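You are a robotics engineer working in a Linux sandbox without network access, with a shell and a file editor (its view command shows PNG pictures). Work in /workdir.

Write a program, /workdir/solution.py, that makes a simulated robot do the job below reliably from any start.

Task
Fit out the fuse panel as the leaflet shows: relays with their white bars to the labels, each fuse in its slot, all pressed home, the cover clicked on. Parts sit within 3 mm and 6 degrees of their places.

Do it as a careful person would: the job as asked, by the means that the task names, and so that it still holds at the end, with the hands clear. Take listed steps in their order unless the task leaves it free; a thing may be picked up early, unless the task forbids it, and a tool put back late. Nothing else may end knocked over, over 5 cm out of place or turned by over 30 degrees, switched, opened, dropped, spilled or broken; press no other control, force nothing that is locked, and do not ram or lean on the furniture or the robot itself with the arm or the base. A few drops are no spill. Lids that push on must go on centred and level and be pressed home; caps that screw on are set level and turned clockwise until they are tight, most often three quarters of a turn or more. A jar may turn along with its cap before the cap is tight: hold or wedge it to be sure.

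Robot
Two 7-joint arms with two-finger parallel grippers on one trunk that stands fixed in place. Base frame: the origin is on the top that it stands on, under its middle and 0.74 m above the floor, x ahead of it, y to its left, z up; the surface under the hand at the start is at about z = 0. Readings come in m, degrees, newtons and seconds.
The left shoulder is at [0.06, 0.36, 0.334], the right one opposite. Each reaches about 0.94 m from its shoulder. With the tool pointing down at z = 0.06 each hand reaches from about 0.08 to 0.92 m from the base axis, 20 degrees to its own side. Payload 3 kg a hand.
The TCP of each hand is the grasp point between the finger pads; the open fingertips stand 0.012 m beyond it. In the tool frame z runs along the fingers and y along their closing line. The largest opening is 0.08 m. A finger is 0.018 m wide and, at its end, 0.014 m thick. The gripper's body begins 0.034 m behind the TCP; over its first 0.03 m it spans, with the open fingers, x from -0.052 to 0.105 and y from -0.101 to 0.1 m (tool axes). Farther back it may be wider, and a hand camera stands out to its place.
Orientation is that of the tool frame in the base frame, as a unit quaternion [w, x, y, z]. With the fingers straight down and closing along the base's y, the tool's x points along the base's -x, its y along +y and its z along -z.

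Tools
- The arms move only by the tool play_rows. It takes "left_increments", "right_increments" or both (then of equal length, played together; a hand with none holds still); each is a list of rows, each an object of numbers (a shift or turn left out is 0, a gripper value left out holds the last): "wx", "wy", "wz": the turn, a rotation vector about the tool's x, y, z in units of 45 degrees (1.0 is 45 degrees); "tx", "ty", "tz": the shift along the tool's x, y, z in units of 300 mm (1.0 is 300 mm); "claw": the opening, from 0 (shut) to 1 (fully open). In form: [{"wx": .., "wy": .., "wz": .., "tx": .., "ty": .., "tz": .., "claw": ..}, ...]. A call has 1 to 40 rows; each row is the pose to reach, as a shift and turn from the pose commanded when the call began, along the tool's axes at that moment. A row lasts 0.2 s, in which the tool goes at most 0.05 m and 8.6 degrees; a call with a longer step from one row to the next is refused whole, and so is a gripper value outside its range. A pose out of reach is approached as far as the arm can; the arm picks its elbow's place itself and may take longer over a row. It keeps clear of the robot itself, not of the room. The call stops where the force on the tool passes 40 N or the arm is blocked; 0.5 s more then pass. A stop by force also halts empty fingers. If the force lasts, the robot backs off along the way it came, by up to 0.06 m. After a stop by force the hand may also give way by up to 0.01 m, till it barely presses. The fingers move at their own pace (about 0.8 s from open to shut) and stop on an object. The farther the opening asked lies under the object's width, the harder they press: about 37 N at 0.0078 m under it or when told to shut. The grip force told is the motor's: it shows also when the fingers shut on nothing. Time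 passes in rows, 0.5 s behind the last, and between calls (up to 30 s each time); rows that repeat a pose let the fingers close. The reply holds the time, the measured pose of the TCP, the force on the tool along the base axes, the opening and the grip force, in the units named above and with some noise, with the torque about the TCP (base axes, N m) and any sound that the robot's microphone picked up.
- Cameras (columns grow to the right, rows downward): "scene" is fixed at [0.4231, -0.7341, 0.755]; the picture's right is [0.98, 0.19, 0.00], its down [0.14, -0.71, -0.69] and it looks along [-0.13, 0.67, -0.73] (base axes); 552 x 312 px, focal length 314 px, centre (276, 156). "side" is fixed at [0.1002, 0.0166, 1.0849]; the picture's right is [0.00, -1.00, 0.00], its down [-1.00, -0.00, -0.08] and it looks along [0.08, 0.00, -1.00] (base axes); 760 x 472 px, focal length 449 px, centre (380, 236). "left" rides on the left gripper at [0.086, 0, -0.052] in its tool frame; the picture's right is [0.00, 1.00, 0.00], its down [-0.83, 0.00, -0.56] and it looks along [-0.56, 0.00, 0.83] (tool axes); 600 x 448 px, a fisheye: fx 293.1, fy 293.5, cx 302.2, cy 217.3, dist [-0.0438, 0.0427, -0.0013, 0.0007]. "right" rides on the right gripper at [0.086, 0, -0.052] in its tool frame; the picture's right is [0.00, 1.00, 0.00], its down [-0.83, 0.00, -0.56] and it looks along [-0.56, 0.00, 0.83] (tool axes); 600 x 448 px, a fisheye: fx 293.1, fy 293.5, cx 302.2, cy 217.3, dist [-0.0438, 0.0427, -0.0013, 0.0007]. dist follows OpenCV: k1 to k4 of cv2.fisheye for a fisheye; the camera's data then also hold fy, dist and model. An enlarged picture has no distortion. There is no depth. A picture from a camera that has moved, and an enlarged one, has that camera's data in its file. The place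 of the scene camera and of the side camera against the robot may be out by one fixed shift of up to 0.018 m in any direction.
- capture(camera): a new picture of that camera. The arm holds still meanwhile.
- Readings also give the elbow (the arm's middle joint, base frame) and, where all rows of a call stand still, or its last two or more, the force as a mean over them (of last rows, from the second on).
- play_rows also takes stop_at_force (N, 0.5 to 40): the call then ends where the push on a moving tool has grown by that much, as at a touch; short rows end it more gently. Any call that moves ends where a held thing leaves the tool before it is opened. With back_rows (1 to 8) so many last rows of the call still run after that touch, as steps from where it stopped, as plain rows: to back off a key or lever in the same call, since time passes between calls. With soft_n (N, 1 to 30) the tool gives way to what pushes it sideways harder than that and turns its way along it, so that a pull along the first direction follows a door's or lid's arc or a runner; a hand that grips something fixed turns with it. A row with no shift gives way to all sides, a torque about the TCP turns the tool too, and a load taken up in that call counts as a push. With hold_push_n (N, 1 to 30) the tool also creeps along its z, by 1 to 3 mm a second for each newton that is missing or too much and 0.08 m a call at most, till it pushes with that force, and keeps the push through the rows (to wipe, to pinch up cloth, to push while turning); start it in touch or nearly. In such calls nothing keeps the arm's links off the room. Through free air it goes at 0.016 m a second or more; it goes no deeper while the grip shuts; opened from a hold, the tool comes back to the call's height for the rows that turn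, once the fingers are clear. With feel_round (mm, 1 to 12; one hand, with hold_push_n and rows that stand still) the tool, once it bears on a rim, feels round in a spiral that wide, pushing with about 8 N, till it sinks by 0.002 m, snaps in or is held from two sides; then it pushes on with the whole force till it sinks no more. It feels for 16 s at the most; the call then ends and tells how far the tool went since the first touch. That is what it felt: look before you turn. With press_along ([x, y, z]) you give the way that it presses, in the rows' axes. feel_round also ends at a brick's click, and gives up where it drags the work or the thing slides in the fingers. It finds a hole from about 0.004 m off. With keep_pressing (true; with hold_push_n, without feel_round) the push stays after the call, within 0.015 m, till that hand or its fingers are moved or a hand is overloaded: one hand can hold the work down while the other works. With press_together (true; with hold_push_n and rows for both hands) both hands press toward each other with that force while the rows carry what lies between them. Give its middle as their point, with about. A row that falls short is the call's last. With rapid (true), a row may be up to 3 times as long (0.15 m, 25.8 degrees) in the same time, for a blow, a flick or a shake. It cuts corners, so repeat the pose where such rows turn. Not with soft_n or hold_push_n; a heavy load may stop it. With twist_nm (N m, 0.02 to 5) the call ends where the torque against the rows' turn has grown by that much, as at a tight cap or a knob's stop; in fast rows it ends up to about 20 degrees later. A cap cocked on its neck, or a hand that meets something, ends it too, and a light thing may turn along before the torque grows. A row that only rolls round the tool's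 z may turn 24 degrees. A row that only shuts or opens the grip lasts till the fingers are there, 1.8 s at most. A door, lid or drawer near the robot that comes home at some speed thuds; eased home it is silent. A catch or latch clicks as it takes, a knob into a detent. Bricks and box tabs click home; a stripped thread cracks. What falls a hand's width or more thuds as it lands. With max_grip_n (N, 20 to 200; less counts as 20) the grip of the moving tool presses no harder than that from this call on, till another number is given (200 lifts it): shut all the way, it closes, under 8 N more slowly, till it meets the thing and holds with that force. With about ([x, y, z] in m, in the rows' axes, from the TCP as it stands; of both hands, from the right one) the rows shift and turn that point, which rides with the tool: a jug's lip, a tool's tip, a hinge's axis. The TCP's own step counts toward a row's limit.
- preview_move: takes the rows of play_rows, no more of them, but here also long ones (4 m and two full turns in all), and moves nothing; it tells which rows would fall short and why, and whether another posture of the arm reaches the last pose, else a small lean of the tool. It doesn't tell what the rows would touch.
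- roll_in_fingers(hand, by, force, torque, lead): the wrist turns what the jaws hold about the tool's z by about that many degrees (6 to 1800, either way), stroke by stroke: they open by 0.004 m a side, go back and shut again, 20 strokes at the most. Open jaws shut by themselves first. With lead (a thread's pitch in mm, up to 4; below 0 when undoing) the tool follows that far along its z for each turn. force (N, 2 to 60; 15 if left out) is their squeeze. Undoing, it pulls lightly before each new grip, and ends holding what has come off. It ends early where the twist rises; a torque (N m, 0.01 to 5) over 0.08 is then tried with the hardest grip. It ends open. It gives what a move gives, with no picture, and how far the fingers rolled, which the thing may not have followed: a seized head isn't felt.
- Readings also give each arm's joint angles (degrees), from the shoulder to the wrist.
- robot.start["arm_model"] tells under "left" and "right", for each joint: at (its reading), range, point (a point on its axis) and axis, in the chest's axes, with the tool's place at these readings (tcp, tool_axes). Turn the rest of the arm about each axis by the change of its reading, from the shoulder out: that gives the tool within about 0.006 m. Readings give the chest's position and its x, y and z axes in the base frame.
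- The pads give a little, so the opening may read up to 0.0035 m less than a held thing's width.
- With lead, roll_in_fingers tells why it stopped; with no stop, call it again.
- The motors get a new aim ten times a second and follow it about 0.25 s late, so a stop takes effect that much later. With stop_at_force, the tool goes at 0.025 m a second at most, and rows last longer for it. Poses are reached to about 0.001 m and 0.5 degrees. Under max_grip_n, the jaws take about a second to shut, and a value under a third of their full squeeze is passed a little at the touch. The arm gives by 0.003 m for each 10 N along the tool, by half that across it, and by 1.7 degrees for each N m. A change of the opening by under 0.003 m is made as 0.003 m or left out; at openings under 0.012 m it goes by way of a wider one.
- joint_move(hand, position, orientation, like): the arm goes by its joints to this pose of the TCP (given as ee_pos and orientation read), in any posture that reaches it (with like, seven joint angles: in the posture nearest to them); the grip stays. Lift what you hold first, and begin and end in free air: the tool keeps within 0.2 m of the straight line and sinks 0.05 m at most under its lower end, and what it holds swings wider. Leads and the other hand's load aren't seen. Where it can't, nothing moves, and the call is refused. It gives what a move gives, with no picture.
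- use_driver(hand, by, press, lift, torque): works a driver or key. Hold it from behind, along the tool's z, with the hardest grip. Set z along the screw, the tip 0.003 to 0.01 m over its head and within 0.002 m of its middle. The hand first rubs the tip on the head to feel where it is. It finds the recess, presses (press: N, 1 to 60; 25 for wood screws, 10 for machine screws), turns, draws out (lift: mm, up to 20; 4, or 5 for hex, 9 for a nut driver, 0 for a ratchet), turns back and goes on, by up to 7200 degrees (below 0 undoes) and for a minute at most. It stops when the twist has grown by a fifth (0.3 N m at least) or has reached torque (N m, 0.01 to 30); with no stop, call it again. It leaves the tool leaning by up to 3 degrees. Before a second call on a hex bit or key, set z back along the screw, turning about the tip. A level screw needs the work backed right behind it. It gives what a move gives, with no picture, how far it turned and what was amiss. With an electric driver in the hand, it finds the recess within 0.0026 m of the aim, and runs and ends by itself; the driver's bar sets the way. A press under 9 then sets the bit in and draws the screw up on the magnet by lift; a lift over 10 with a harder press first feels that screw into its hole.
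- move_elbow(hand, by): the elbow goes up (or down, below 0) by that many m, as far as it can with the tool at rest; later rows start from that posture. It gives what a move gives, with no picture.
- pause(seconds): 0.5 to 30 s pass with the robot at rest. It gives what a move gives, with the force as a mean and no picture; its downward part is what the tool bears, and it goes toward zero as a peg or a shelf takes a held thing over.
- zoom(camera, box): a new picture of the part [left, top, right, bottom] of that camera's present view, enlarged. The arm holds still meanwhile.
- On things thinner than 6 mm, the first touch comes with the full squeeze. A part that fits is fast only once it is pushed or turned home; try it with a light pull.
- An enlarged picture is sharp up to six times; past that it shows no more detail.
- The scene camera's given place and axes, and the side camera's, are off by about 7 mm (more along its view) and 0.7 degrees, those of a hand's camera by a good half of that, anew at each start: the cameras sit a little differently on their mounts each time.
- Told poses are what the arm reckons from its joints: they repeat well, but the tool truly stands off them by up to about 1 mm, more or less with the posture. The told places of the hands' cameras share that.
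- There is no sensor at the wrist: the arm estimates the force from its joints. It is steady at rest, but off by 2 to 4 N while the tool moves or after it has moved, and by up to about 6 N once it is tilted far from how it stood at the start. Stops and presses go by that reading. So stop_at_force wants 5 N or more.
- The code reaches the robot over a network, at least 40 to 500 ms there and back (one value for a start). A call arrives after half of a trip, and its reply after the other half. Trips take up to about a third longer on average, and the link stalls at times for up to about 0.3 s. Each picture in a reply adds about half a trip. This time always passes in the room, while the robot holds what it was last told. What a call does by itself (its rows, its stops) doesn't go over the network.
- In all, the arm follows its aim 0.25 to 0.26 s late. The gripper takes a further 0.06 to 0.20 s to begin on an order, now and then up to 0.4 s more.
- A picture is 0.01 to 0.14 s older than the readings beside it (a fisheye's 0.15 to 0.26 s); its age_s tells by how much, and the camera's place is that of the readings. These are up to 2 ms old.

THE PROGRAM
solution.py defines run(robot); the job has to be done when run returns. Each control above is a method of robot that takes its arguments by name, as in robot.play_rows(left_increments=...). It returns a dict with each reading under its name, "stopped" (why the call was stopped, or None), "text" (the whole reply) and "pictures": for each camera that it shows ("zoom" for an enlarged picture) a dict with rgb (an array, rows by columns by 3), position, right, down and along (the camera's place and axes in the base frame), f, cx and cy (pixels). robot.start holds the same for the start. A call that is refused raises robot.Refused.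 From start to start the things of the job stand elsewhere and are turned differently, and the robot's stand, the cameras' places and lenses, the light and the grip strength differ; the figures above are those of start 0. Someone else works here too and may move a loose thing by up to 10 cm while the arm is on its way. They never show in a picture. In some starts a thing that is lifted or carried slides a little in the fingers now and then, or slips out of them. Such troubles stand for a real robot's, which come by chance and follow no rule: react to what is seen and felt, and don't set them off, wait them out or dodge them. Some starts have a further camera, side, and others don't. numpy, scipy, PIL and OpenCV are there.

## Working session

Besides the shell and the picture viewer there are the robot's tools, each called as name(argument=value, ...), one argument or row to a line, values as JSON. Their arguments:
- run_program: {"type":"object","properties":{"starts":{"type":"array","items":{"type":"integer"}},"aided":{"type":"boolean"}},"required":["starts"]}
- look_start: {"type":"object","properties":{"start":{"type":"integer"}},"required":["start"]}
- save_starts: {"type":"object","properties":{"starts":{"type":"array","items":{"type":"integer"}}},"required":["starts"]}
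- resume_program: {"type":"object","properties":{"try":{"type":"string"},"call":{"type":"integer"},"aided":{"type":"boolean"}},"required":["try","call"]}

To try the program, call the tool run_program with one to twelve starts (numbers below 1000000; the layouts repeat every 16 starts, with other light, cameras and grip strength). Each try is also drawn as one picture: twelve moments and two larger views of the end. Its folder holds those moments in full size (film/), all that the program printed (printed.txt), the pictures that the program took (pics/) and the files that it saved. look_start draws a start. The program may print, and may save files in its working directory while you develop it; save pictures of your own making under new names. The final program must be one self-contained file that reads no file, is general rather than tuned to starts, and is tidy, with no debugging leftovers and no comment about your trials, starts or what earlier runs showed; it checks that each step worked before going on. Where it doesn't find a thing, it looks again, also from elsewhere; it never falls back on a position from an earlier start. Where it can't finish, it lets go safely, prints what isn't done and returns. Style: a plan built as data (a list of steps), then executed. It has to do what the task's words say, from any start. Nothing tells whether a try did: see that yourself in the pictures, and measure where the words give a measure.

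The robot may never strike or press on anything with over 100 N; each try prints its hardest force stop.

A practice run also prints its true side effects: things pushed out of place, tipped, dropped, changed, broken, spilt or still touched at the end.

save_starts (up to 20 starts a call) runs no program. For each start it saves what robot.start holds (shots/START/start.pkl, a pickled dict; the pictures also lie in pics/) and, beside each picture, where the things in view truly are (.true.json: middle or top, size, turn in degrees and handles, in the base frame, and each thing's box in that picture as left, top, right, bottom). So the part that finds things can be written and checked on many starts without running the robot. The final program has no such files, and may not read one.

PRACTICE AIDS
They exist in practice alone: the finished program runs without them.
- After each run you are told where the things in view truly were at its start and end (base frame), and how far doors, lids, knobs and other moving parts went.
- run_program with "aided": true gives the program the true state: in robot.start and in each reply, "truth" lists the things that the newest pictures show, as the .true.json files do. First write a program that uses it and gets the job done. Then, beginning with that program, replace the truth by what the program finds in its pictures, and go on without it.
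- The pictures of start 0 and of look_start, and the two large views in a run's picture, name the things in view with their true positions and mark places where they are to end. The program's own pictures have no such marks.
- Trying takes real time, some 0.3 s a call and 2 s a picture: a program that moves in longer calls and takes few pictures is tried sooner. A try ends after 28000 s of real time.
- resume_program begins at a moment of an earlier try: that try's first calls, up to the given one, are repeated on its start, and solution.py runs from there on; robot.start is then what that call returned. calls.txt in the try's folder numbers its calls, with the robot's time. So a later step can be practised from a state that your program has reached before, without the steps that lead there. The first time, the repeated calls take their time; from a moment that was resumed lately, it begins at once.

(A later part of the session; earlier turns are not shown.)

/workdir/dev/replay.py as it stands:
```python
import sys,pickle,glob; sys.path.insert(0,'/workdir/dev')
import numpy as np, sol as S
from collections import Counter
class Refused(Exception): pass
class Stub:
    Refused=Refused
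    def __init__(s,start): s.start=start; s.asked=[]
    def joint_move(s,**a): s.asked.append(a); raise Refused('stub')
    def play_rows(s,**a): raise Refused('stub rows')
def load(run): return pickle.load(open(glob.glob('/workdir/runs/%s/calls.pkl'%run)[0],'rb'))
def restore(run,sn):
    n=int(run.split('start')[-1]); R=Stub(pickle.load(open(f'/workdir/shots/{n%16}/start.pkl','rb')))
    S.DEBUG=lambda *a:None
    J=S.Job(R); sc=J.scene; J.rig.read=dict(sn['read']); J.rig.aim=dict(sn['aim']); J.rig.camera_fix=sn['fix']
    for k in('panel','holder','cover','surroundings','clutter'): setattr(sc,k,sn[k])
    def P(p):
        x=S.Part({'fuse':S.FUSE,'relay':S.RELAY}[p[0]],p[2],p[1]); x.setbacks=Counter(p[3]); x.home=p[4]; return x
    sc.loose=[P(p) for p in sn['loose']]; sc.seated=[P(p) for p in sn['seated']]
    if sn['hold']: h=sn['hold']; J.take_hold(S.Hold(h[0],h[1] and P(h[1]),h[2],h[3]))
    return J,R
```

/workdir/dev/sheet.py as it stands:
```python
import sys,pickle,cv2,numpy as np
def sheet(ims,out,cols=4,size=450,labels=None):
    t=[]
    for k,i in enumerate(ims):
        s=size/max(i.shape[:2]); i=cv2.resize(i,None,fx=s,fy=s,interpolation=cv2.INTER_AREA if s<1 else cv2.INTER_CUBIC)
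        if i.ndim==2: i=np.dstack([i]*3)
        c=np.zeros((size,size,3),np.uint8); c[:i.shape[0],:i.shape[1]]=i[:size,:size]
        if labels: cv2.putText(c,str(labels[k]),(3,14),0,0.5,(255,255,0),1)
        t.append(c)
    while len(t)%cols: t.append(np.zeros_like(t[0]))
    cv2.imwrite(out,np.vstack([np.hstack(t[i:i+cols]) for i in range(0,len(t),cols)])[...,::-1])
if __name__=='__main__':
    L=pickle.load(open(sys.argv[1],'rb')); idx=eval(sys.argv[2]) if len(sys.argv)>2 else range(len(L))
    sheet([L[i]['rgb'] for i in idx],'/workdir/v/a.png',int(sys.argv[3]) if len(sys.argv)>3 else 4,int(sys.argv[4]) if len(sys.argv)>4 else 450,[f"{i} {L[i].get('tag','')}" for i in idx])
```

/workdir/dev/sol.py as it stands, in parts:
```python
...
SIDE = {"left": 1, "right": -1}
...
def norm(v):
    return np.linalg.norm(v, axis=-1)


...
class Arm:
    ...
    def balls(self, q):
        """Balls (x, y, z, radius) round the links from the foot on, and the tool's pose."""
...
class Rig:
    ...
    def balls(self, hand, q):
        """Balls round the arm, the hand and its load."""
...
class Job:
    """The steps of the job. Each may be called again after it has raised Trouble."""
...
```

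View /workdir/v/a.png

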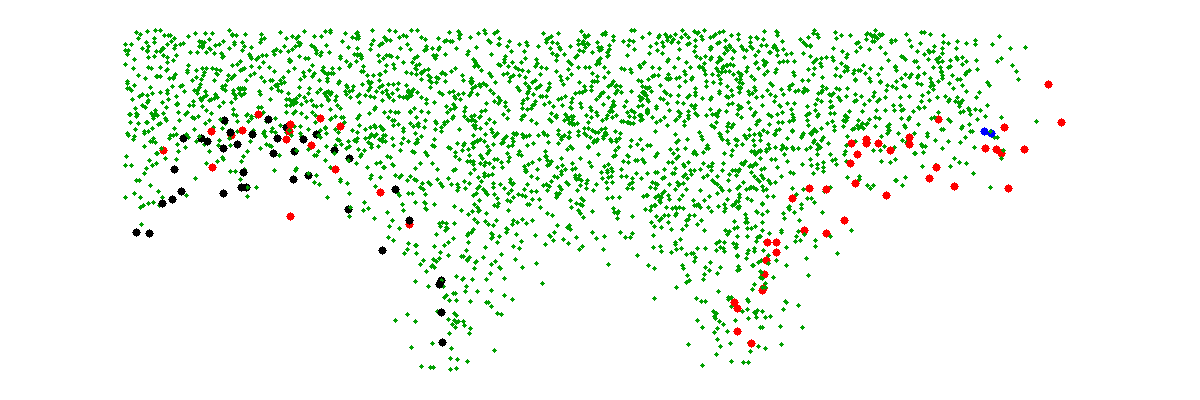

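```bash
cd /workdir/dev && cat > t_prev3.py <<'E'
from replay import *
rows=pickle.load(open('prevr.pkl','rb'))
S.DEBUG=lambda *a:None
J=S.Job(Stub(pickle.load(open('/workdir/shots/0/start.pkl','rb')))); J.scene.surroundings=[]; rig=J.rig
rows=[x for x in rows if x[5][:,:5].min(1).max()<0.07]
ok=np.array([x[2] for x in rows]); rs=np.random.default_rng(0)
sub=[rs.permutation(len(x[4]))[:16] for x in rows]
for x,k in zip(rows,sub): k[0]=x[5][:,:5].min(1).argmax()
idx=np.concatenate([[i]*len(k) for i,k in enumerate(sub)]); C=np.vstack([x[5][k] for x,k in zip(rows,sub)])
B=np.vstack([rig.balls(x[0],x[4][k])[0]*[1,S.SIDE[x[0]],1,1] for x,k in zip(rows,sub)]).astype(np.float32); first=np.r_[0,np.flatnonzero(np.diff(idx))+1]
def err(room,p=False):
    best=np.maximum.reduceat(room,first); z=best/0.003
    if p: print('FP',((best>0)&~ok).sum(),'FN',((best<=0)&ok).sum(),'of',len(ok),[(t,int(((best>t)&~ok).sum()),int(((best<=t)&ok).sum())) for t in(0.005,0.01,0.015)])
    return np.where(ok,1/(1+np.exp(np.clip(z,-30,30))),1/(1+np.exp(np.clip(-z,-30,30)))).sum()
from scipy.optimize import minimize
f=lambda m:(C[:,:5]-m).min(1)
m=minimize(lambda m:err(f(m)),[0.02,0.02,0,0,0],method='Powell').x; print(m.round(3)); err(f(m),True)
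# capsule feet + group radii
H=B[:,S.WRIST:]; n=H.shape[1]
grp=np.r_[0,1,2,[3]*26,[4]*14,[5]*4,[6]*3,7,8,[9]*4]; assert len(grp)==n,(n,len(grp))
def capsule(P,x0,x1,z0,z1,y):
    a=np.array([x0,y,z0],np.float32); b=np.array([x1,y,z1],np.float32); t=np.clip((P-a)@(b-a)/((b-a)@(b-a)),0,1); return S.norm(P-a-t[...,None]*(b-a))
def g(v):
    r=H[...,3]+v[6:16][grp]
    feet=np.minimum.reduce([capsule(H[...,:3],0.06,0.06,0.1,0.33,y)-v[0]-r for y in(0.36,-0.36)]+[capsule(H[...,:3],0.06+v[3],0.06+v[4],v[2],v[2]+1e-4,y)-v[1]-r for y in(0.36,-0.36)]).min(1)
    return np.minimum.reduce([feet,C[:,2]-v[5],C[:,3]-v[16],C[:,4]-v[17]])
v=np.r_[0.08,0.1,0.05,-0.08,-0.02,m[2],np.zeros(10),m[3],m[4]]; e=err(g(v))
for it in range(900):
    w=v+rs.normal(0,0.006*rs.choice([0.3,1,2]),len(v))*(rs.random(len(v))<0.2); x=err(g(w))
    if x<e: v,e=w,x
print(v.round(3),e); err(g(v),True)
E
time OMP_NUM_THREADS=1 python3 t_prev3.py
```

```text
[ 2.100e-02  2.200e-02 -4.162e+00 -8.000e-03 -4.000e-03]
FP 217 FN 96 of 2640 [(0.005, 168, 160), (0.01, 141, 231), (0.015, 125, 308)]
[ 5.600e-02  9.600e-02  1.030e-01 -5.800e-02  0.000e+00 -4.137e+00
  3.900e-02  6.000e-03 -0.000e+00  5.000e-03  5.000e-03  3.000e-03
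  3.000e-03 -5.000e-03  1.000e-02  5.000e-03 -9.000e-03 -6.000e-03] 230.816632720469
FP 163 FN 30 of 2640 [(0.005, 138, 99), (0.01, 130, 187), (0.015, 125, 279)]
real	7m26.238s
user	6m53.700s
sys	0m29.676s
```

```bash
cd /workdir/dev && python3 - <<'E'
import cv2,glob,re
from sheet import sheet
ims=[cv2.imread(f)[...,::-1] for f in ['../runs/013_start44/pics/000_left.png','../runs/013_start44/pics/000_scene.png','../runs/013_start44/d000_overview.jpg','../runs/013_start40/pics/000_right.png','../runs/013_start40/pics/000_scene.png','../runs/013_start40/d002_overview.jpg']]
sheet(ims,'../v/a.png',3,600)
E
grep -h "ee_pos" /dev/null; python3 - <<'E'
import pickle
for i in range(16):
    s=pickle.load(open('/workdir/shots/%d/start.pkl'%i,'rb')); print(i,s['left_ee_pos'],s['right_ee_pos'],list(s['pictures']))
E
```

```text
0 [0.5571, 0.2881, 0.3287] [0.5535, -0.1687, 0.304] ['scene', 'right', 'left', 'side']
1 [0.5065, 0.3215, 0.286] [0.6943, -0.3601, 0.2858] ['scene', 'right', 'left', 'side']
2 [0.6488, 0.1773, 0.3194] [0.5783, -0.2776, 0.2711] ['scene', 'right', 'left', 'side']
3 [0.5645, 0.1843, 0.2963] [0.4738, -0.2621, 0.29] ['scene', 'right', 'left', 'side']
4 [0.5751, 0.1876, 0.3345] [0.5003, -0.2695, 0.3313] ['scene', 'right', 'left', 'side']
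5 [0.6391, 0.0987, 0.3185] [0.6024, -0.3523, 0.2888] ['scene', 'right', 'left', 'side']
6 [0.4845, -0.0237, 0.3384] [0.5291, -0.4332, 0.311] ['scene', 'right', 'left', 'side']
7 [0.6568, 0.1173, 0.357] [0.4804, -0.3806, 0.2916] ['scene', 'right', 'left', 'side']
8 [0.325, 0.4605, 0.3437] [0.636, 0.0011, 0.351] ['scene', 'right', 'left', 'side']
9 [0.5447, 0.0826, 0.2943] [0.5197, -0.3635, 0.3039] ['scene', 'right', 'left', 'side']
10 [0.5622, -0.0461, 0.2617] [0.4295, -0.5231, 0.3572] ['scene', 'right', 'left', 'side']
11 [0.6305, -0.0153, 0.2656] [0.417, -0.4461, 0.3568] ['scene', 'right', 'left', 'side']
12 [0.5243, 0.0635, 0.3231] [0.4279, -0.4572, 0.3572] ['scene', 'right', 'left', 'side']
13 [0.4964, 0.1437, 0.2554] [0.5446, -0.2787, 0.2487] ['scene', 'right', 'left', 'side']
14 [0.5219, 0.1895, 0.2659] [0.6225, -0.2926, 0.285] ['scene', 'right', 'left', 'side']
15 [0.5771, 0.1057, 0.3501] [0.5203, -0.4489, 0.2729] ['scene', 'right', 'left', 'side']
```

View /workdir/v/a.png

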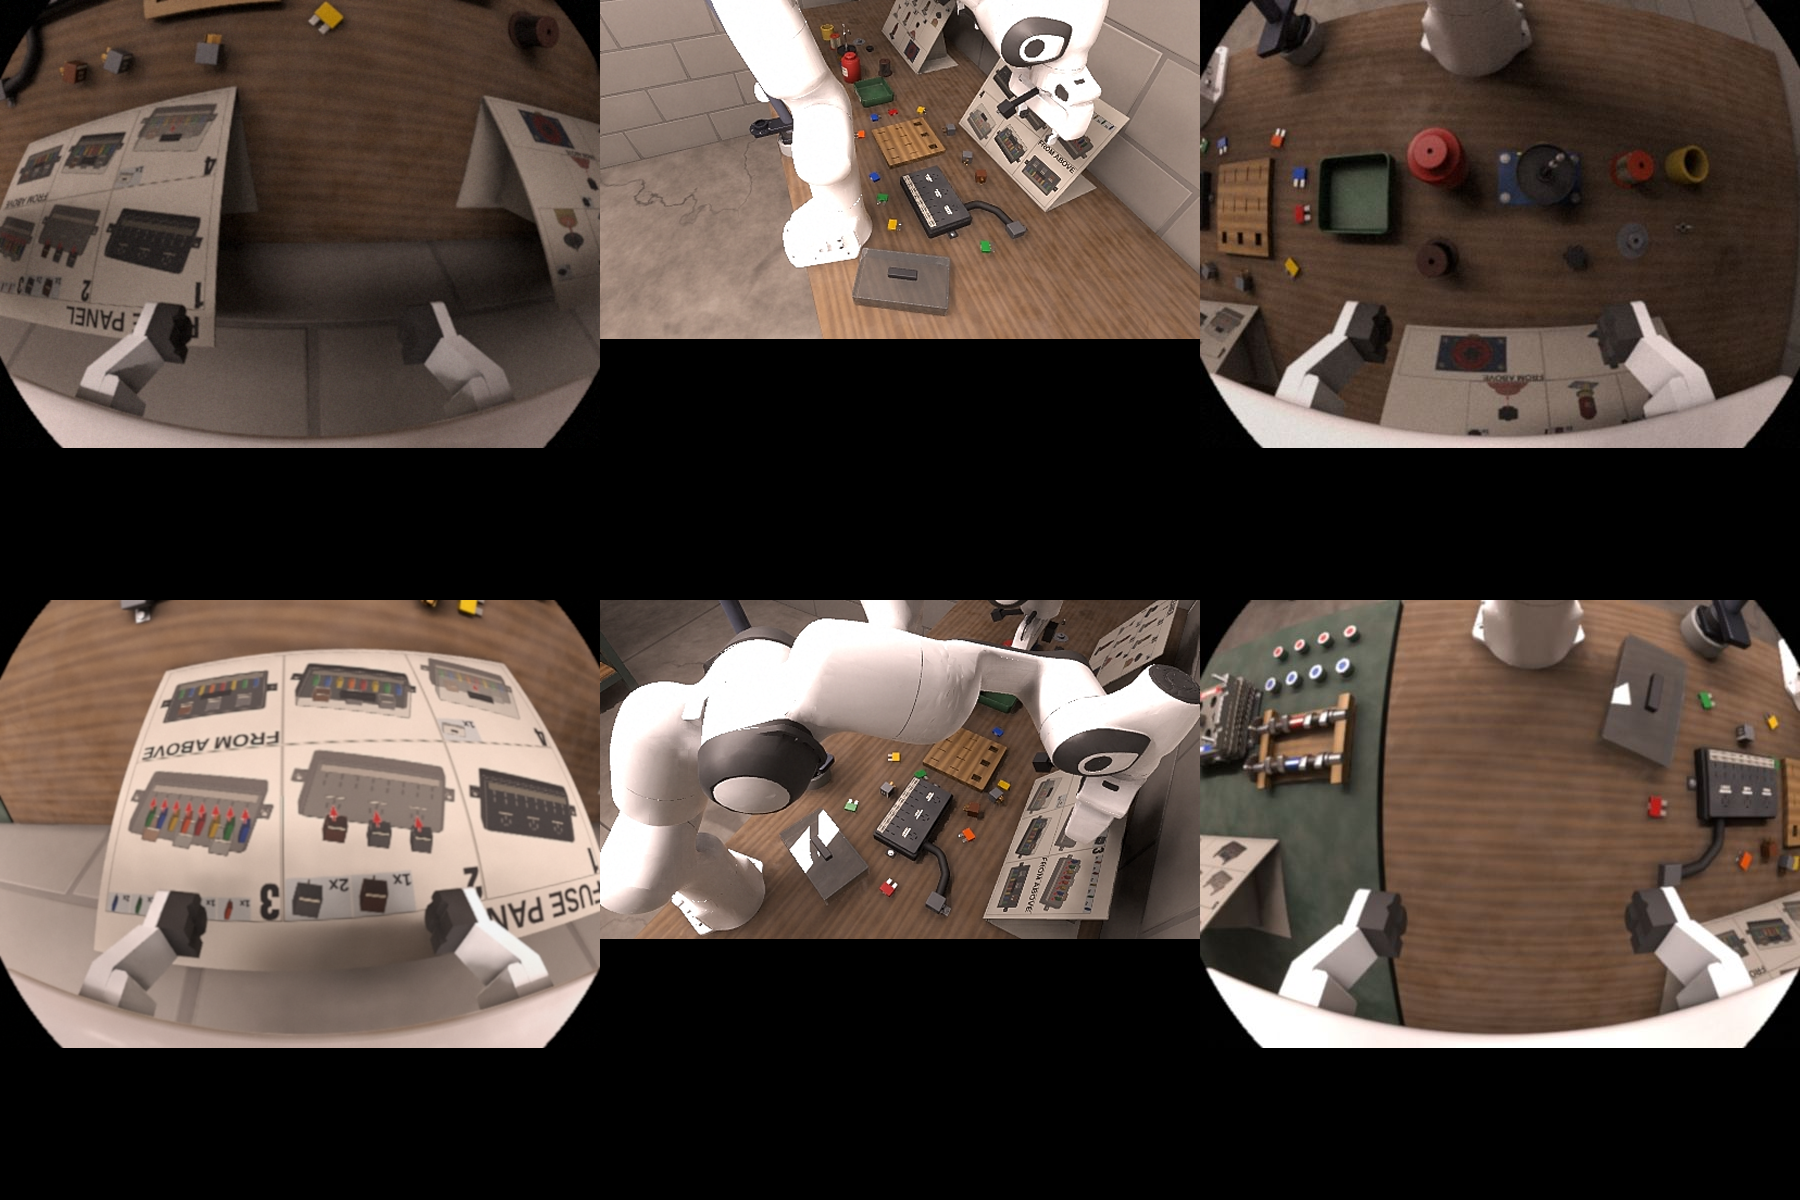

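```bash
cd /workdir && wc -l src/*.py dev/*.py && cat src/00_head.py src/10_geom.py src/20_robot.py
```

```text
    27 src/00_head.py
   108 src/10_geom.py
   108 src/20_robot.py
   184 src/30_see.py
   129 src/35_things.py
   121 src/37_chart.py
   218 src/40_rig.py
    68 src/45_grasp.py
   317 src/50_scene.py
   509 src/60_job.py
    39 dev/ba0.py
     5 dev/build.py
    39 dev/collect.py
    27 dev/data.py
    51 dev/dbg.py
    20 dev/e_prev.py
    33 dev/e_ref.py
    74 dev/fake.py
    33 dev/layouts.py
    87 dev/lib.py
     9 dev/logs.py
    20 dev/replay.py
    14 dev/sheet.py
  1789 dev/sol.py
    13 dev/t_a.py
    15 dev/t_cal.py
    20 dev/t_dim.py
    26 dev/t_dim2.py
    15 dev/t_panel.py
    22 dev/t_part.py
    12 dev/t_prev.py
    23 dev/t_prev2.py
    31 dev/t_prev3.py
    17 dev/t_ref.py
    18 dev/t_ref2.py
    33 dev/t_ref3.py
    23 dev/t_survey.py
    16 dev/trouble.py
    27 dev/world.py
  4340 total
"""Fit out the fuse panel: three relays, eight fuses, then the cover.

The parts lie on their sides. One hand picks a part up across its width and
passes it to the other, which takes it by the head and presses it home. A part
that lies badly for this is first laid on the wooden holder. Everything is found
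with the hand cameras, which are calibrated on the panel's slots.
"""
import colorsys
import itertools
from collections import Counter, namedtuple

import cv2
import numpy as np
from scipy import ndimage
from scipy.optimize import least_squares
from scipy.spatial.transform import Rotation

MM = 0.001
HANDS = ("left", "right")
OTHER = {"left": "right", "right": "left"}
SIDE = {"left": 1, "right": -1}


class Trouble(Exception):
    """A step did not work out."""


# ---------------------------------------------------------------- poses and boxes

def shift(x=0.0, y=0.0, z=0.0):
    T = np.eye(4)
    T[:3, 3] = x, y, z
    return T


def turn(axis, degrees):
    T = np.eye(4)
    T[:3, :3] = Rotation.from_euler(axis, degrees, degrees=True).as_matrix()
    return T


def twist(v):
    """The pose for a shift v[:3] (m) and a rotation vector v[3:] (rad)."""
    T = shift(*v[:3])
    T[:3, :3] = Rotation.from_rotvec(v[3:]).as_matrix()
    return T


def untwist(T):
    return np.r_[T[:3, 3], Rotation.from_matrix(T[:3, :3]).as_rotvec()]


def inv(T):
    return np.linalg.inv(T)


def apply(T, points):
    return np.asarray(points, float) @ np.swapaxes(T[..., :3, :3], -1, -2) + (
        T[:3, 3] if T.ndim == 2 else T[..., None, :3, 3])


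def norm(v):
    return np.linalg.norm(v, axis=-1)


def heading(v):
    return np.degrees(np.arctan2(v[1], v[0]))


def raised(T, height):
    return shift(z=height) @ T


def rotation_of(T):
    return shift(*-T[:3, 3]) @ T


def spun(T, degrees, axis="z"):
    """The pose turned about an axis of the outer frame through its own origin."""
    return shift(*T[:3, 3]) @ turn(axis, degrees) @ rotation_of(T)


def levelled(T, z):
    return shift(*T[:2, 3], z) @ turn("z", heading(T[:3, 0]))


def tool_down(place, yaw, tilt=0.0):
    """Fingers down, the camera's side (tool x) toward yaw; a positive tilt raises the camera."""
    return shift(*place) @ turn("z", yaw) @ turn("x", 180) @ turn("y", tilt)


def box(x, y, z, T=np.eye(4)):
    """A box from its three ranges (mm) in frame T, as (pose of its middle, half sizes)."""
    ends = np.array([x, y, z], float) * MM
    return T @ shift(*ends.mean(1)), (ends[:, 1] - ends[:, 0]) / 2


def placed(T, boxes):
    return [(T @ middle, half) for middle, half in boxes]


def grown(boxes, margin):
    return [(middle, half + margin) for middle, half in boxes]


def corners(one_box):
    middle, half = one_box
    return apply(middle, np.array(list(itertools.product((-1, 1), repeat=3))) * half)


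def distance_to(boxes, points):
    """Signed distance of each point to the nearest box."""
    best = np.full(points.shape[:-1], np.inf)
    for middle, half in boxes:
        over = np.abs((points - middle[:3, 3]) @ middle[:3, :3]) - half
        best = np.minimum(best, norm(np.maximum(over, 0)) + np.minimum(over.max(-1), 0))
    return best


def near(boxes, point, reach):
    return [b for b in boxes if distance_to([b], point) < reach]


def hidden(boxes, eye, points):
    """Which points have a box between them and the eye."""
    out = np.zeros(len(points), bool)
    for middle, half in boxes:
        start = (eye - middle[:3, 3]) @ middle[:3, :3]
        way = (points - eye) @ middle[:3, :3] + 1e-12
        a, b = (-half - start) / way, (half - start) / way
        enter, leave = np.minimum(a, b).max(1), np.maximum(a, b).min(1)
        out |= (enter < leave) & (leave > 0) & (enter < 1)
    return out


# ---------------------------------------------------------------- the robot's shape

FINGERTIP = 12 * MM
PAD_HALF = 8.75 * MM
FULL_OPENING = 80 * MM
CAMERA_MOUNT = shift(0.086, 0, -0.052) @ turn("y", -34.2) @ turn("z", 90)
ROBOT_POST = [box((-52, 52), (-52, 52), (0, 48)), box((-130, 72), (-30, 30), (40, 106)),
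              box((-25, 25), (-25, 25), (0, 900), shift(z=0.1) @ turn("y", -12))]
ARM_FEET = [box((back, front), (-wide, wide), (0, high), shift(0.06, 0.36 * side)) for side in (1, -1)
            for back, front, wide, high in ((-150, 25, 94, 75), (0, 54, 62, 60), (0, 72, 36, 50),
                                            (-100, 28, 62, 280), (0, 48, 48, 280), (0, 62, 30, 280))]
UPPER_ARM, ELBOW, WRIST, PALM = 4, 6, 10, 13


def hand_boxes(opening):
    """The fingers and the palm in the tool frame."""
    boxes = [box((-21, 21), (-101, 101), (-100, -34))]
    for side in (0, 180):
        finger = turn("z", side) @ shift(y=opening / 2)
        boxes += [box((-9, 9), (0, 14.5), (-5.5, 12), finger), box((-10, 10), (9, 21), (-15, -5), finger),
                  box((-11, 11), (11, 26), (-34, -15), finger)]
    return boxes


def finger_points(opening):
    """Points on the skin of both fingers in the tool frame."""
    rings = [(12, 0, 14.5), (4, 0, 14.5), (-5, 0, 15), (-14, 12, 21), (-23, 11, 26), (-33, 11, 26)]
    points = np.array([(x, y + opening / 2 / MM, z) for z, inner, outer in rings
                       for x in np.linspace(-8.75, 8.75, 5) for y in np.linspace(inner, outer, 4)
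                       if abs(x) == 8.75 or y in (inner, outer)]) * MM
    return np.vstack([points, points * [1, -1, 1]])


PALM_BALLS = np.array(
    [(x, y, -46, 14) for x in (-9, 9) for y in np.linspace(-89, 89, 13)]
    + [(0, y, z, 26) for z in (-66, -86) for y in np.linspace(-78, 78, 7)]
    + [(-43, y, z, 14) for y in (-8, 8) for z in (-53, -73)]
    + [(93, 0, -63, 21), (70, 0, -75, 12), (50, 0, -83, 12), (0, 0, -130, 50), (0, 0, -165, 55)]) * MM


class Arm:
    """Kinematics of one arm; joint angles are in radians, one posture a row."""

    def __init__(self, model, chest):
        self.at = np.radians(model["at"])
        self.low, self.high = np.radians(model["range"]).T
        self.points = np.array(model["point"]) + chest
        self.axes = np.array(model["axis"]) / norm(np.array(model["axis"]))[:, None]
        self.tool = shift(*(np.array(model["tcp"]) + chest))
        self.tool[:3, :3] = Rotation.from_matrix(np.array(model["tool_axes"]).T).as_matrix()
        likely = np.radians([(-70, 80), (-70, 50), (-70, 90), (80, 165), (-90, 90), (10, 100), (-200, 110)])
        cramped = np.radians([(-80, 80), (-20, 30), (-90, 90), (150, 170), (-150, 150), (-25, 20), (-200, 110)])
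        self.seeds = np.vstack([np.random.default_rng(0).uniform(*r.T, (48, 7)) for r in (likely, cramped)])

    def chain(self, q):
        """Points and axes of the joints, and the tool's pose."""
        T = np.tile(np.eye(4), (len(q), 1, 1))
        points, axes = [], []
        for k in range(7):
            points.append(T[:, :3, :3] @ self.points[k] + T[:, :3, 3])
            axes.append(T[:, :3, :3] @ self.axes[k])
            step = np.tile(np.eye(4), (len(q), 1, 1))
            step[:, :3, :3] = Rotation.from_rotvec(np.outer(q[:, k] - self.at[k], self.axes[k])).as_matrix()
            step[:, :3, 3] = self.points[k] - step[:, :3, :3] @ self.points[k]
            T = T @ step
        return np.stack(points, 1), np.stack(axes, 1), T @ self.tool

    def solve(self, goal, q, rounds=40):
        """Postures near q that put the tool at goal, and which of them do."""
        spare = np.radians(2)
        for _ in range(rounds):
            points, axes, T = self.chain(q)
            wrong = Rotation.from_matrix(goal[:3, :3] @ np.swapaxes(T[:, :3, :3], 1, 2)).as_rotvec()
            error = np.c_[goal[:3, 3] - T[:, :3, 3], 0.3 * wrong]
            if norm(error).max() < 0.2 * MM:
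                break
            J = np.concatenate([np.cross(axes, T[:, None, :3, 3] - points), 0.3 * axes], 2)
            ease = np.clip(np.minimum(q - self.low, self.high - q) / 0.5, 0.05, 1)[:, :, None]
            damped = np.swapaxes(J, 1, 2) @ (ease * J) + 2e-4 * np.eye(6)
            step = (ease * J @ np.linalg.solve(damped, error[:, :, None]))[:, :, 0]
            step /= np.maximum(1, np.abs(step).max(1, keepdims=True) / 0.5)
            q = np.clip(q + step, self.low + spare, self.high - spare)
        return q, norm(error) < 1 * MM

    def strain(self, q):
        """A cost that grows near the ends of the joints' ranges."""
        room = np.degrees(np.minimum(q - self.low, self.high - q))
        return (np.maximum(0, 1 - room / [25, 25, 25, 14, 25, 25, 30]) ** 2 + np.maximum(0, 2 - room / 3.5)).sum(-1)

    def balls(self, q):
        """Balls (x, y, z, radius) round the links from the foot on, and the tool's pose."""
        points, axes, T = self.chain(q)
        shoulder, upper, elbow, wrist = points[:, 1], points[:, 2], points[:, 3], points[:, 4]
        fore = wrist + axes[:, 4] * ((elbow - wrist) * axes[:, 4]).sum(1, keepdims=True)
        head = apply(T, [(0, 0, -0.207), (0, 0, -0.25)])
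        chain = [(shoulder * [1, 1, h], 0.057) for h in (0.4, 0.7)]
        chain += [(shoulder + axes[:, 1] * side * 0.06, 0.07) for side in (1, -1)]
        chain += [(shoulder + (upper - shoulder) * a, 0.07) for a in (0.35, 0.7)] + [(elbow, 0.1)]
        chain += [(fore + (wrist - fore) * a, 0.07) for a in (0.15, 0.45, 0.72)]
        chain += [(wrist, 0.085), (head[:, 0], 0.055), (head[:, 1], 0.05)]
        return np.stack([np.c_[middle, np.full(len(q), r)] for middle, r in chain], 1), T


def ball_gap(a, b):
    """The least gap between two sets of balls, for each posture."""
    return (norm(a[:, :, None, :3] - b[:, None, :, :3]) - a[:, :, None, 3] - b[:, None, :, 3]).min((1, 2))
```

```bash
cd /workdir && cat src/30_see.py src/35_things.py
```

```text
# ---------------------------------------------------------------- fitting shapes to pictures

class View:
    """A picture from a hand's camera; `camera` is the camera's pose in the base frame."""

    def __init__(self, data, camera):
        self.data, self.camera, self.rgb = data, camera, data["rgb"]
        self.known_slopes = {}

    @property
    def eye(self):
        return self.camera[:3, 3]

    def pixels(self, points):
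        c, d = (np.asarray(points) - self.eye) @ self.camera[:3, :3], self.data
        if "dist" in d:
            off = np.hypot(c[..., 0], c[..., 1]) + 1e-12
            angle = np.arctan2(off, c[..., 2])
            scale = angle * np.polyval([*d["dist"][::-1], 1], angle ** 2) / off
        else:
            scale = 1 / np.maximum(c[..., 2], 1e-3)
        return c[..., :2] * scale[..., None] * [d["f"], d.get("fy", d["f"])] + [d["cx"] - 0.5, d["cy"] - 0.5]

    def shows(self, pixels, border=2):
        return ((pixels >= border) & (pixels < np.array(self.rgb.shape[1::-1]) - 1 - border)).all(-1)

    def scale(self, point):
        """Pixels to a metre at that point."""
        return self.data["f"] / norm(point - self.eye)

    def slopes(self, blur):
        """How each colour changes to the right and downward, against its level nearby."""
        if blur not in self.known_slopes:
            image = cv2.GaussianBlur(self.rgb.astype(np.float32), (0, 0), blur)
            level = cv2.blur(image, (int(16 * blur) | 1,) * 2) + 25
            self.known_slopes[blur] = [cv2.Sobel(image, cv2.CV_32F, dx, 1 - dx, scale=blur / 8) / level
                                       for dx in (1, 0)]
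        return self.known_slopes[blur]


def sample(image, pixels):
    """The image's values between its pixels."""
    flat = pixels.reshape(-1, 2).astype(np.float32)
    rows = np.resize(flat, (len(flat) // 1000 + 1, 1000, 2))
    values = cv2.remap(image, rows, None, cv2.INTER_LINEAR, borderMode=cv2.BORDER_REPLICATE)
    return values.reshape(-1, *image.shape[2:])[:len(flat)].reshape(*pixels.shape[:-1], *image.shape[2:])


class Shape:
    """A thing as boxes, with points along their edges and round the marks on their upper faces.

    A solid is (box, radius of its edges); a mark is (flat box, +1 if light or -1 if dark).
    """

    def __init__(self, solids, marks=(), step=2 * MM):
        self.boxes = [solid for solid, _ in solids]
        rows = []
        for (middle, half), radius, sign in [(*s, 0) for s in solids] + [(m, 0, sign) for m, sign in marks]:
            axes = middle[:3, :3].T
            for (a, b, c), sb, sc in itertools.product(((0, 2, 1), (1, 2, 0), (2, 0, 1)), (1, -1), (1, -1)):
                if half[a] < 1 * MM or sign and sb < 0:
                    continue
                count = max(2, round(2 * half[a] / step))
                centre = middle[:3, 3] + axes[b] * sb * (half[b] - radius) + axes[c] * sc * (half[c] - radius)
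                for share in (np.arange(count) + 0.5) / count * 2 - 1:
                    point = centre + axes[a] * share * (half[a] - radius - 0.4 * MM)
                    rows.append([point, axes[a], axes[b] * sb, axes[c] * sc, (radius, sign, 0)])
        self.points, self.along, self.face, self.other_face, extra = np.swapaxes(rows, 0, 1)
        self.radius, self.sign = extra[:, 0], extra[:, 1]

    def outline(self, view, T, blockers=()):
        """The edge points that show at pose T: places in the thing, pixels, normals and signs."""
        eye = apply(inv(T), view.eye)
        to_eye = eye - self.points
        a, b = (self.face * to_eye).sum(1), (self.other_face * to_eye).sum(1)
        rim = self.face * np.abs(b)[:, None] + self.other_face * np.abs(a)[:, None]
        out = np.where(((a > 0) & (b > 0))[:, None], self.face + self.other_face, rim + 1e-12)
        out /= norm(out)[:, None]
        points = self.points + out * self.radius[:, None]
        keep = np.where(self.sign != 0, a, np.maximum(a, b)) > 0.02 * norm(to_eye)
        lifted = points + to_eye / norm(to_eye)[:, None] * (0.5 * MM + 1.5 * self.radius[:, None])
        keep &= ~hidden(grown(self.boxes, -0.05 * MM), eye, lifted + out * 0.45 * self.radius[:, None])
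        keep &= ~hidden(blockers, view.eye, apply(T, lifted))
        points, along, outward = points[keep], self.along[keep], self.other_face[keep]
        pixels = view.pixels(apply(T, points))
        tangent = view.pixels(apply(T, points + along * MM)) - pixels
        normals = tangent[:, ::-1] * [1, -1] / (norm(tangent)[:, None] + 1e-9)
        normals *= np.sign(((view.pixels(apply(T, points + outward * MM)) - pixels) * normals).sum(1) + 1e-12)[:, None]
        seen = view.shows(pixels) & (norm(tangent) > 0.3 * view.scale(T[:3, 3]) * MM)
        return points[seen], pixels[seen], normals[seen], self.sign[keep][seen]


FAINT_EDGE = 0.035


def search(view, shape, poses, shifts, blockers=(), keep=3):
    """The best of the poses, each tried with every shift, as a list of (share of edges found, pose)."""
    step = norm(shifts[1] - shifts[0]) * view.scale(poses[0][:3, 3])
    shrink = max(1, int(step / 2))
    dx, dy = view.slopes(round(max(1.3, step / 5), 1))
    maps = []
    for angle in np.arange(12) * np.pi / 12:
        across = norm(dx * np.float32(np.cos(angle)) + dy * np.float32(np.sin(angle)))
        along = norm(dy * np.float32(np.cos(angle)) - dx * np.float32(np.sin(angle)))
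        strength = np.maximum(across - 1.5 * along - FAINT_EDGE / 4, 0) / (across + FAINT_EDGE)
        strength = cv2.dilate(strength, np.ones((2 * int(step / 2) + 1,) * 2, np.uint8))
        maps.append(cv2.GaussianBlur(strength, (0, 0), max(0.6, step / 2))[::shrink, ::shrink])
    maps = np.pad(maps, ((0, 0), (1, 1), (1, 1)))
    found = []
    for T in poses:
        _, pixels, normals, _ = shape.outline(view, T, blockers)
        if len(pixels) < 12:
            continue
        layer = np.round(np.arctan2(normals[:, 1], normals[:, 0]) / np.pi * 12).astype(int) % 12
        moved = pixels + (view.pixels(T[:3, 3] + shifts) - view.pixels(T[:3, 3]))[:, None]
        cells = np.clip(np.round(moved / shrink).astype(int) + 1, 0, np.array(maps.shape[:0:-1]) - 1)
        scores = maps[layer, cells[..., 1], cells[..., 0]].sum(1) / (len(pixels) + 8)
        found.append((scores.max(), shift(*shifts[scores.argmax()]) @ T))
    best = []
    for score, T in sorted(found, key=lambda pair: -pair[0]):
        if len(best) < keep and all(norm(untwist(inv(T) @ other) * [1, 1, 1, 0.02, 0.02, 0.02]) > 5 * MM
                                    for _, other in best):
            best.append((score, T))
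    return best


def refine(view, shape, T, spread, reach, blockers=()):
    """Pull the shape's edges onto those of the picture, from up to `reach` (m) away.

    `spread` is how far the pose may be off along and about the thing's own axes (m, degrees);
    None stands for a thing that rests on a level. Gives the share of edges found and the pose.
    """
    if spread is None:
        upright = np.abs(T[2, :3]) > 0.7
        spread = np.r_[np.where(upright, 0.7 * MM, 3 * MM), np.where(upright, 6, 1)]
    spread = np.r_[spread[:3], np.radians(spread[3:])]
    scale = view.scale(T[:3, 3])
    dx, dy = view.slopes(round(max(1.3, 0.14 * MM * scale), 1))
    finest = max(1.5, 0.25 * MM * scale)
    start, way, share = T, np.zeros(6), 0.0
    for width in np.geomspace(max(reach * scale, finest), finest, 7):
        points, pixels, normals, signs = shape.outline(view, T, blockers)
        if len(points) < 12:
            return 0.0, T
        offsets = np.arange(-np.ceil(2 * width) - 1, np.ceil(2 * width) + 2)
        line = pixels[:, None] + normals[:, None] * offsets[:, None]
        gx, gy, n = sample(dx, line), sample(dy, line), normals[:, None, :, None]
        across, along = gx * n[:, :, 0] + gy * n[:, :, 1], gy * n[:, :, 0] - gx * n[:, :, 1]
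        strength = np.where(signs[:, None] != 0, -signs[:, None] * across.sum(-1) / 3 ** 0.5, norm(across))
        before, middle, after = strength[:, :-2], strength[:, 1:-1], strength[:, 2:]
        clear = np.maximum(middle - 1.5 * norm(along)[:, 1:-1] - FAINT_EDGE / 4, 0) / (np.abs(middle) + FAINT_EDGE)
        merit = clear * (middle >= before) * (middle > after) * np.exp(-0.5 * (offsets[1:-1] / width) ** 2)
        at = (np.arange(len(points)), merit.argmax(1))
        bend = np.minimum(before[at] - 2 * middle[at] + after[at], -1e-9)
        wanted = (pixels * normals).sum(1) + offsets[1:-1][at[1]] + np.clip((before - after)[at] / bend / 2, -1, 1)
        weights = clear[at] * (merit[at] > 0)

        def misses(v):
            return (view.pixels(apply(start @ twist(v), points)) * normals).sum(1) - wanted

        for _ in range(3):
            miss = misses(way)
            J = np.array([(misses(way + nudge) - miss) / 1e-5 for nudge in np.eye(6) * 1e-5]).T
            trust = weights / (1 + (miss / (0.5 * width)) ** 2) ** 2 / (1.5 * finest) ** 2
            way = way - np.linalg.solve(J.T @ (trust[:, None] * J) + np.diag(spread ** -2.0),
                                        J.T @ (trust * miss) + way / spread ** 2)
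        T = start @ twist(way)
        share = (np.minimum(weights / 0.4, 1) * (np.abs(misses(way)) < 1.5 * finest)).sum() / (len(points) + 4)
    return share, T


def grid(reach, step, first=(1, 0, 0), second=(0, 1, 0)):
    """Shifts on a square grid along two directions."""
    steps = np.arange(-round(reach / step), round(reach / step) + 1) * step
    return (steps[:, None, None] * first + steps[None, :, None] * second).reshape(-1, 3)


def match(view, shape, poses, shifts, spread, blockers=()):
    """Search, then refine: the share of edges found and the pose of the best fit."""
    reach = 1.2 * norm(shifts[1] - shifts[0])
    fits = [refine(view, shape, T, spread, reach, blockers) for _, T in search(view, shape, poses, shifts, blockers)]
    return max(fits, key=lambda pair: pair[0], default=(0.0, poses[0]))


# ---------------------------------------------------------------- the things of the job

PANEL_TOP = 33 * MM
FUSE_SLOTS = [shift(-22 * MM, (80.5 - 23 * k) * MM) for k in range(8)]
RELAY_SLOTS = [shift(31 * MM, (60 - 60 * k) * MM) for k in range(3)]


def flat(x, y, T=np.eye(4)):
    return box(x, y, (0, 0), T)


LABELS = ([(flat((-19.1, -15.9), (-14.1, 14.1), slot @ shift(z=0.5 * MM)), 1) for slot in RELAY_SLOTS]
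          + [(flat((-54, -38), (-92, 92), shift(z=0.6 * MM)), 1)])
PANEL = Shape([], (
    [(flat((x - 4.85, x + 4.55), (-1.2, 1.2), slot), -1) for slot in FUSE_SLOTS for x in (-8.1, 8.1)]
    + [(flat((x - 4, x + 3.7), (y - 1.2, y + 1.2), slot), -1) for slot in RELAY_SLOTS
       for x, y in ((-8.4, 0), (0, 8.4), (0, -8.4))]
    + [(flat((6.7, 9.05), (-3.85, 3.85), slot), -1) for slot in RELAY_SLOTS] + LABELS), 4 * MM)


def rod(a, b, radius, z):
    """A box round a level rod from a to b (mm)."""
    way = np.subtract(b, a)
    return box((0, norm(way)), (-radius, radius), z, shift(*np.multiply(a, MM)) @ turn("z", heading(way)))


CABLE = [(58, -55), (100, -57), (120, -72), (139, -100), (148, -150)]
PANEL_BOXES = ([box((-56, 56), (-98, 98), (-8, 0)), box((-60, 60), (-102, 102), (-33, -8)),
                box((-11, 11), (-126, 126), (-33, -28)), box((-7, 7), (-122, 122), (-33, -23)),
                box((132, 170), (-183, -148), (-33, -5)), box((170, 186), (-176, -156), (-33, -25))]
               + [rod(a, b, 10, (-33, -11)) for a, b in zip(CABLE, CABLE[1:])])
HOLDER_TOP = 18 * MM
HOLDER = Shape([(box((-93, 93), (-88, 88), (-18, 0)), 0.8 * MM)],
               [(flat((x - 12.5, x + 12.5), (y - 1.5, y + 1.5)), -1) for x in (-66, -4) for y in (-63, -21, 21, 63)]
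               + [(flat((49.5, 74.5), (y - 10, y + 10)), -1) for y in (-60, 0, 60)], 4 * MM)
COVER_TOP = 43 * MM
COVER_SEAT = shift(z=COVER_TOP - 8 * MM)
COVER = Shape([(box((-102, 102), (-60, 60), (-0.2, 0)), 0), (box((-30, 30), (-8, 8), (0, 16)), 0.8 * MM)], step=3 * MM)
COVER_BOXES = [box((-102, 102), (-60, 60), (-43, 0)), COVER.boxes[1]]
TRAY_BOXES = [box((-66, 66), (-66, 66), (0, 38))]
LEAFLET_LEAN = 27


class Kind:
    """A fuse or a relay. Its frame is that of its slot, moved to the middle of its body."""

    def __init__(self, name, body, radius, legs, marks, gap, turns, rests):
        self.name, self.half = name, np.array(body) * MM / 2
        self.seat = shift(z=self.half[2] + gap * MM)
        self.turns = [turn("z", degrees) for degrees in turns]
        self.rests = [turn("x", about_x) @ turn("z", about_z) for about_x, about_z in rests]
        self.body, self.radius, self.marks = box(*np.outer(body, [-0.5, 0.5])), radius * MM, marks
        self.legs = [box(*leg) for leg in legs]
        self.shape = Shape([(self.body, self.radius)] + [(leg, 0) for leg in self.legs], marks, 1.5 * MM)
        self.leg_room = box(*np.c_[np.min(legs, 0)[:, 0], np.max(legs, 0)[:, 1]])
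        self.corners = np.vstack([corners(b) for b in self.shape.boxes])
        self.tips = np.array([0, 0, self.corners[:, 2].min()])
        self.travel = -apply(self.seat, self.tips)[2]

    def resting(self, place, level, R):
        """The pose, turned by R, in which it touches the level at that place."""
        return shift(*place[:2], level - apply(R, self.corners)[:, 2].min()) @ R

    def uprightness(self, T):
        """By how many degrees it is from lying on a side that it can be passed on from."""
        up = np.abs(T[2, :3])
        return np.degrees(np.arccos(min(1, up[1] if self is FUSE else up[:2].max())))


FUSE = Kind("fuse", (29, 9, 21), 0.85, [((x - 3.95, x + 3.95), (-0.4, 0.4), (-23, -10.5)) for x in (-8.15, 8.15)],
            marks=[], gap=0.3, turns=(0, 180), rests=[(-90, 0), (-90, 90), (180, 0)])
RELAY = Kind("relay", (27.8, 27.8, 25.2), 0.6,
             [((x - 3.15, x + 3.15), (y - 0.4, y + 0.4), (-24, -12.6)) for x, y in ((-8.4, 0), (0, 8.4), (0, -8.4))]
             + [((7.6, 8.4), (-3.15, 3.15), (-24, -12.6))],
             marks=[(flat((-12.3, -8.3), (-11.9, 11.9), shift(z=12.7 * MM)), 1)], gap=1.1, turns=(0,),
             rests=[(-90, 0), (-90, 90), (-90, 180), (-90, 270), (180, 0), (0, 0)])

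RELAY_COLOURS = ("grey", "grey", "brown")
FUSE_COLOURS = ("blue", "green", "yellow", "red", "orange", "yellow", "blue", "green")
FITTINGS = ([(RELAY, colour, slot) for colour, slot in zip(RELAY_COLOURS, RELAY_SLOTS)]
            + [(FUSE, colour, slot) for colour, slot in zip(FUSE_COLOURS, FUSE_SLOTS)])
WANTED = Counter((kind, colour) for kind, colour, _ in FITTINGS)
FULL_PANEL = Shape([(placed(slot @ kind.seat, [kind.body])[0], kind.radius) for kind, _, slot in FITTINGS],
                   LABELS + [(placed(slot @ kind.seat, [mark])[0], sign)
                             for kind, _, slot in FITTINGS for mark, sign in kind.marks], 3 * MM)


def find_panel(view, shape, T, doubt, blockers):
    """The share of edges found and the panel's pose as this picture has it, within `doubt` (m) of T."""
    right, down, along = view.camera[:3, :3].T
    poses = [shift(*(along * depth)) @ T @ turn("z", yaw)
             for depth in np.linspace(-doubt, doubt, 7) for yaw in np.linspace(-1, 1, 5) * doubt / (6 * MM)]
    return match(view, shape, poses, grid(doubt, doubt / 8, right, down), [8 * MM] * 3 + [2] * 3, blockers)


HUES = {"red": (-20, 9), "orange": (13, 31), "yellow": (36, 66), "green": (105, 160), "blue": (200, 250)}


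def colour_of(view, kind, T, blockers):
    """The name of the colour of the body's upper face; None where glare or a cover hides it."""
    up = np.abs(T[2, :3]).argmax()
    spots = np.roll(np.insert(grid(0.8, 0.4)[:, :2], 0, np.sign(T[2, up]), 1), up, 1)
    points = apply(T, spots * kind.half)
    points = points[~hidden([*blockers, *placed(T, kind.legs)], view.eye, points)]
    if len(points) < 8:
        return None
    rgb = np.median(sample(cv2.blur(view.rgb, (5, 5)), view.pixels(points)), 0)
    if kind is RELAY:
        warmth = np.log((rgb[0] + 6) / (rgb[2] + 6))
        return "brown" if warmth > 0.35 else "grey" if warmth < 0.13 and rgb.max() < 225 else None
    hue, saturation, _ = colorsys.rgb_to_hsv(*rgb)
    hue = (hue * 360 + 60) % 360 - 60
    return next((name for name, (low, high) in HUES.items() if low < hue < high and saturation > 0.45), None)


class Part:
    """A fuse or a relay, and where it was last seen."""

    def __init__(self, kind, pose, colour):
        self.kind, self.pose, self.colour = kind, pose, colour
        self.setbacks, self.home = Counter(), False

    def __str__(self):
        return f"the {self.colour} {self.kind.name}"

    def boxes(self):
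        return placed(self.pose, [self.kind.body, self.kind.leg_room])
```

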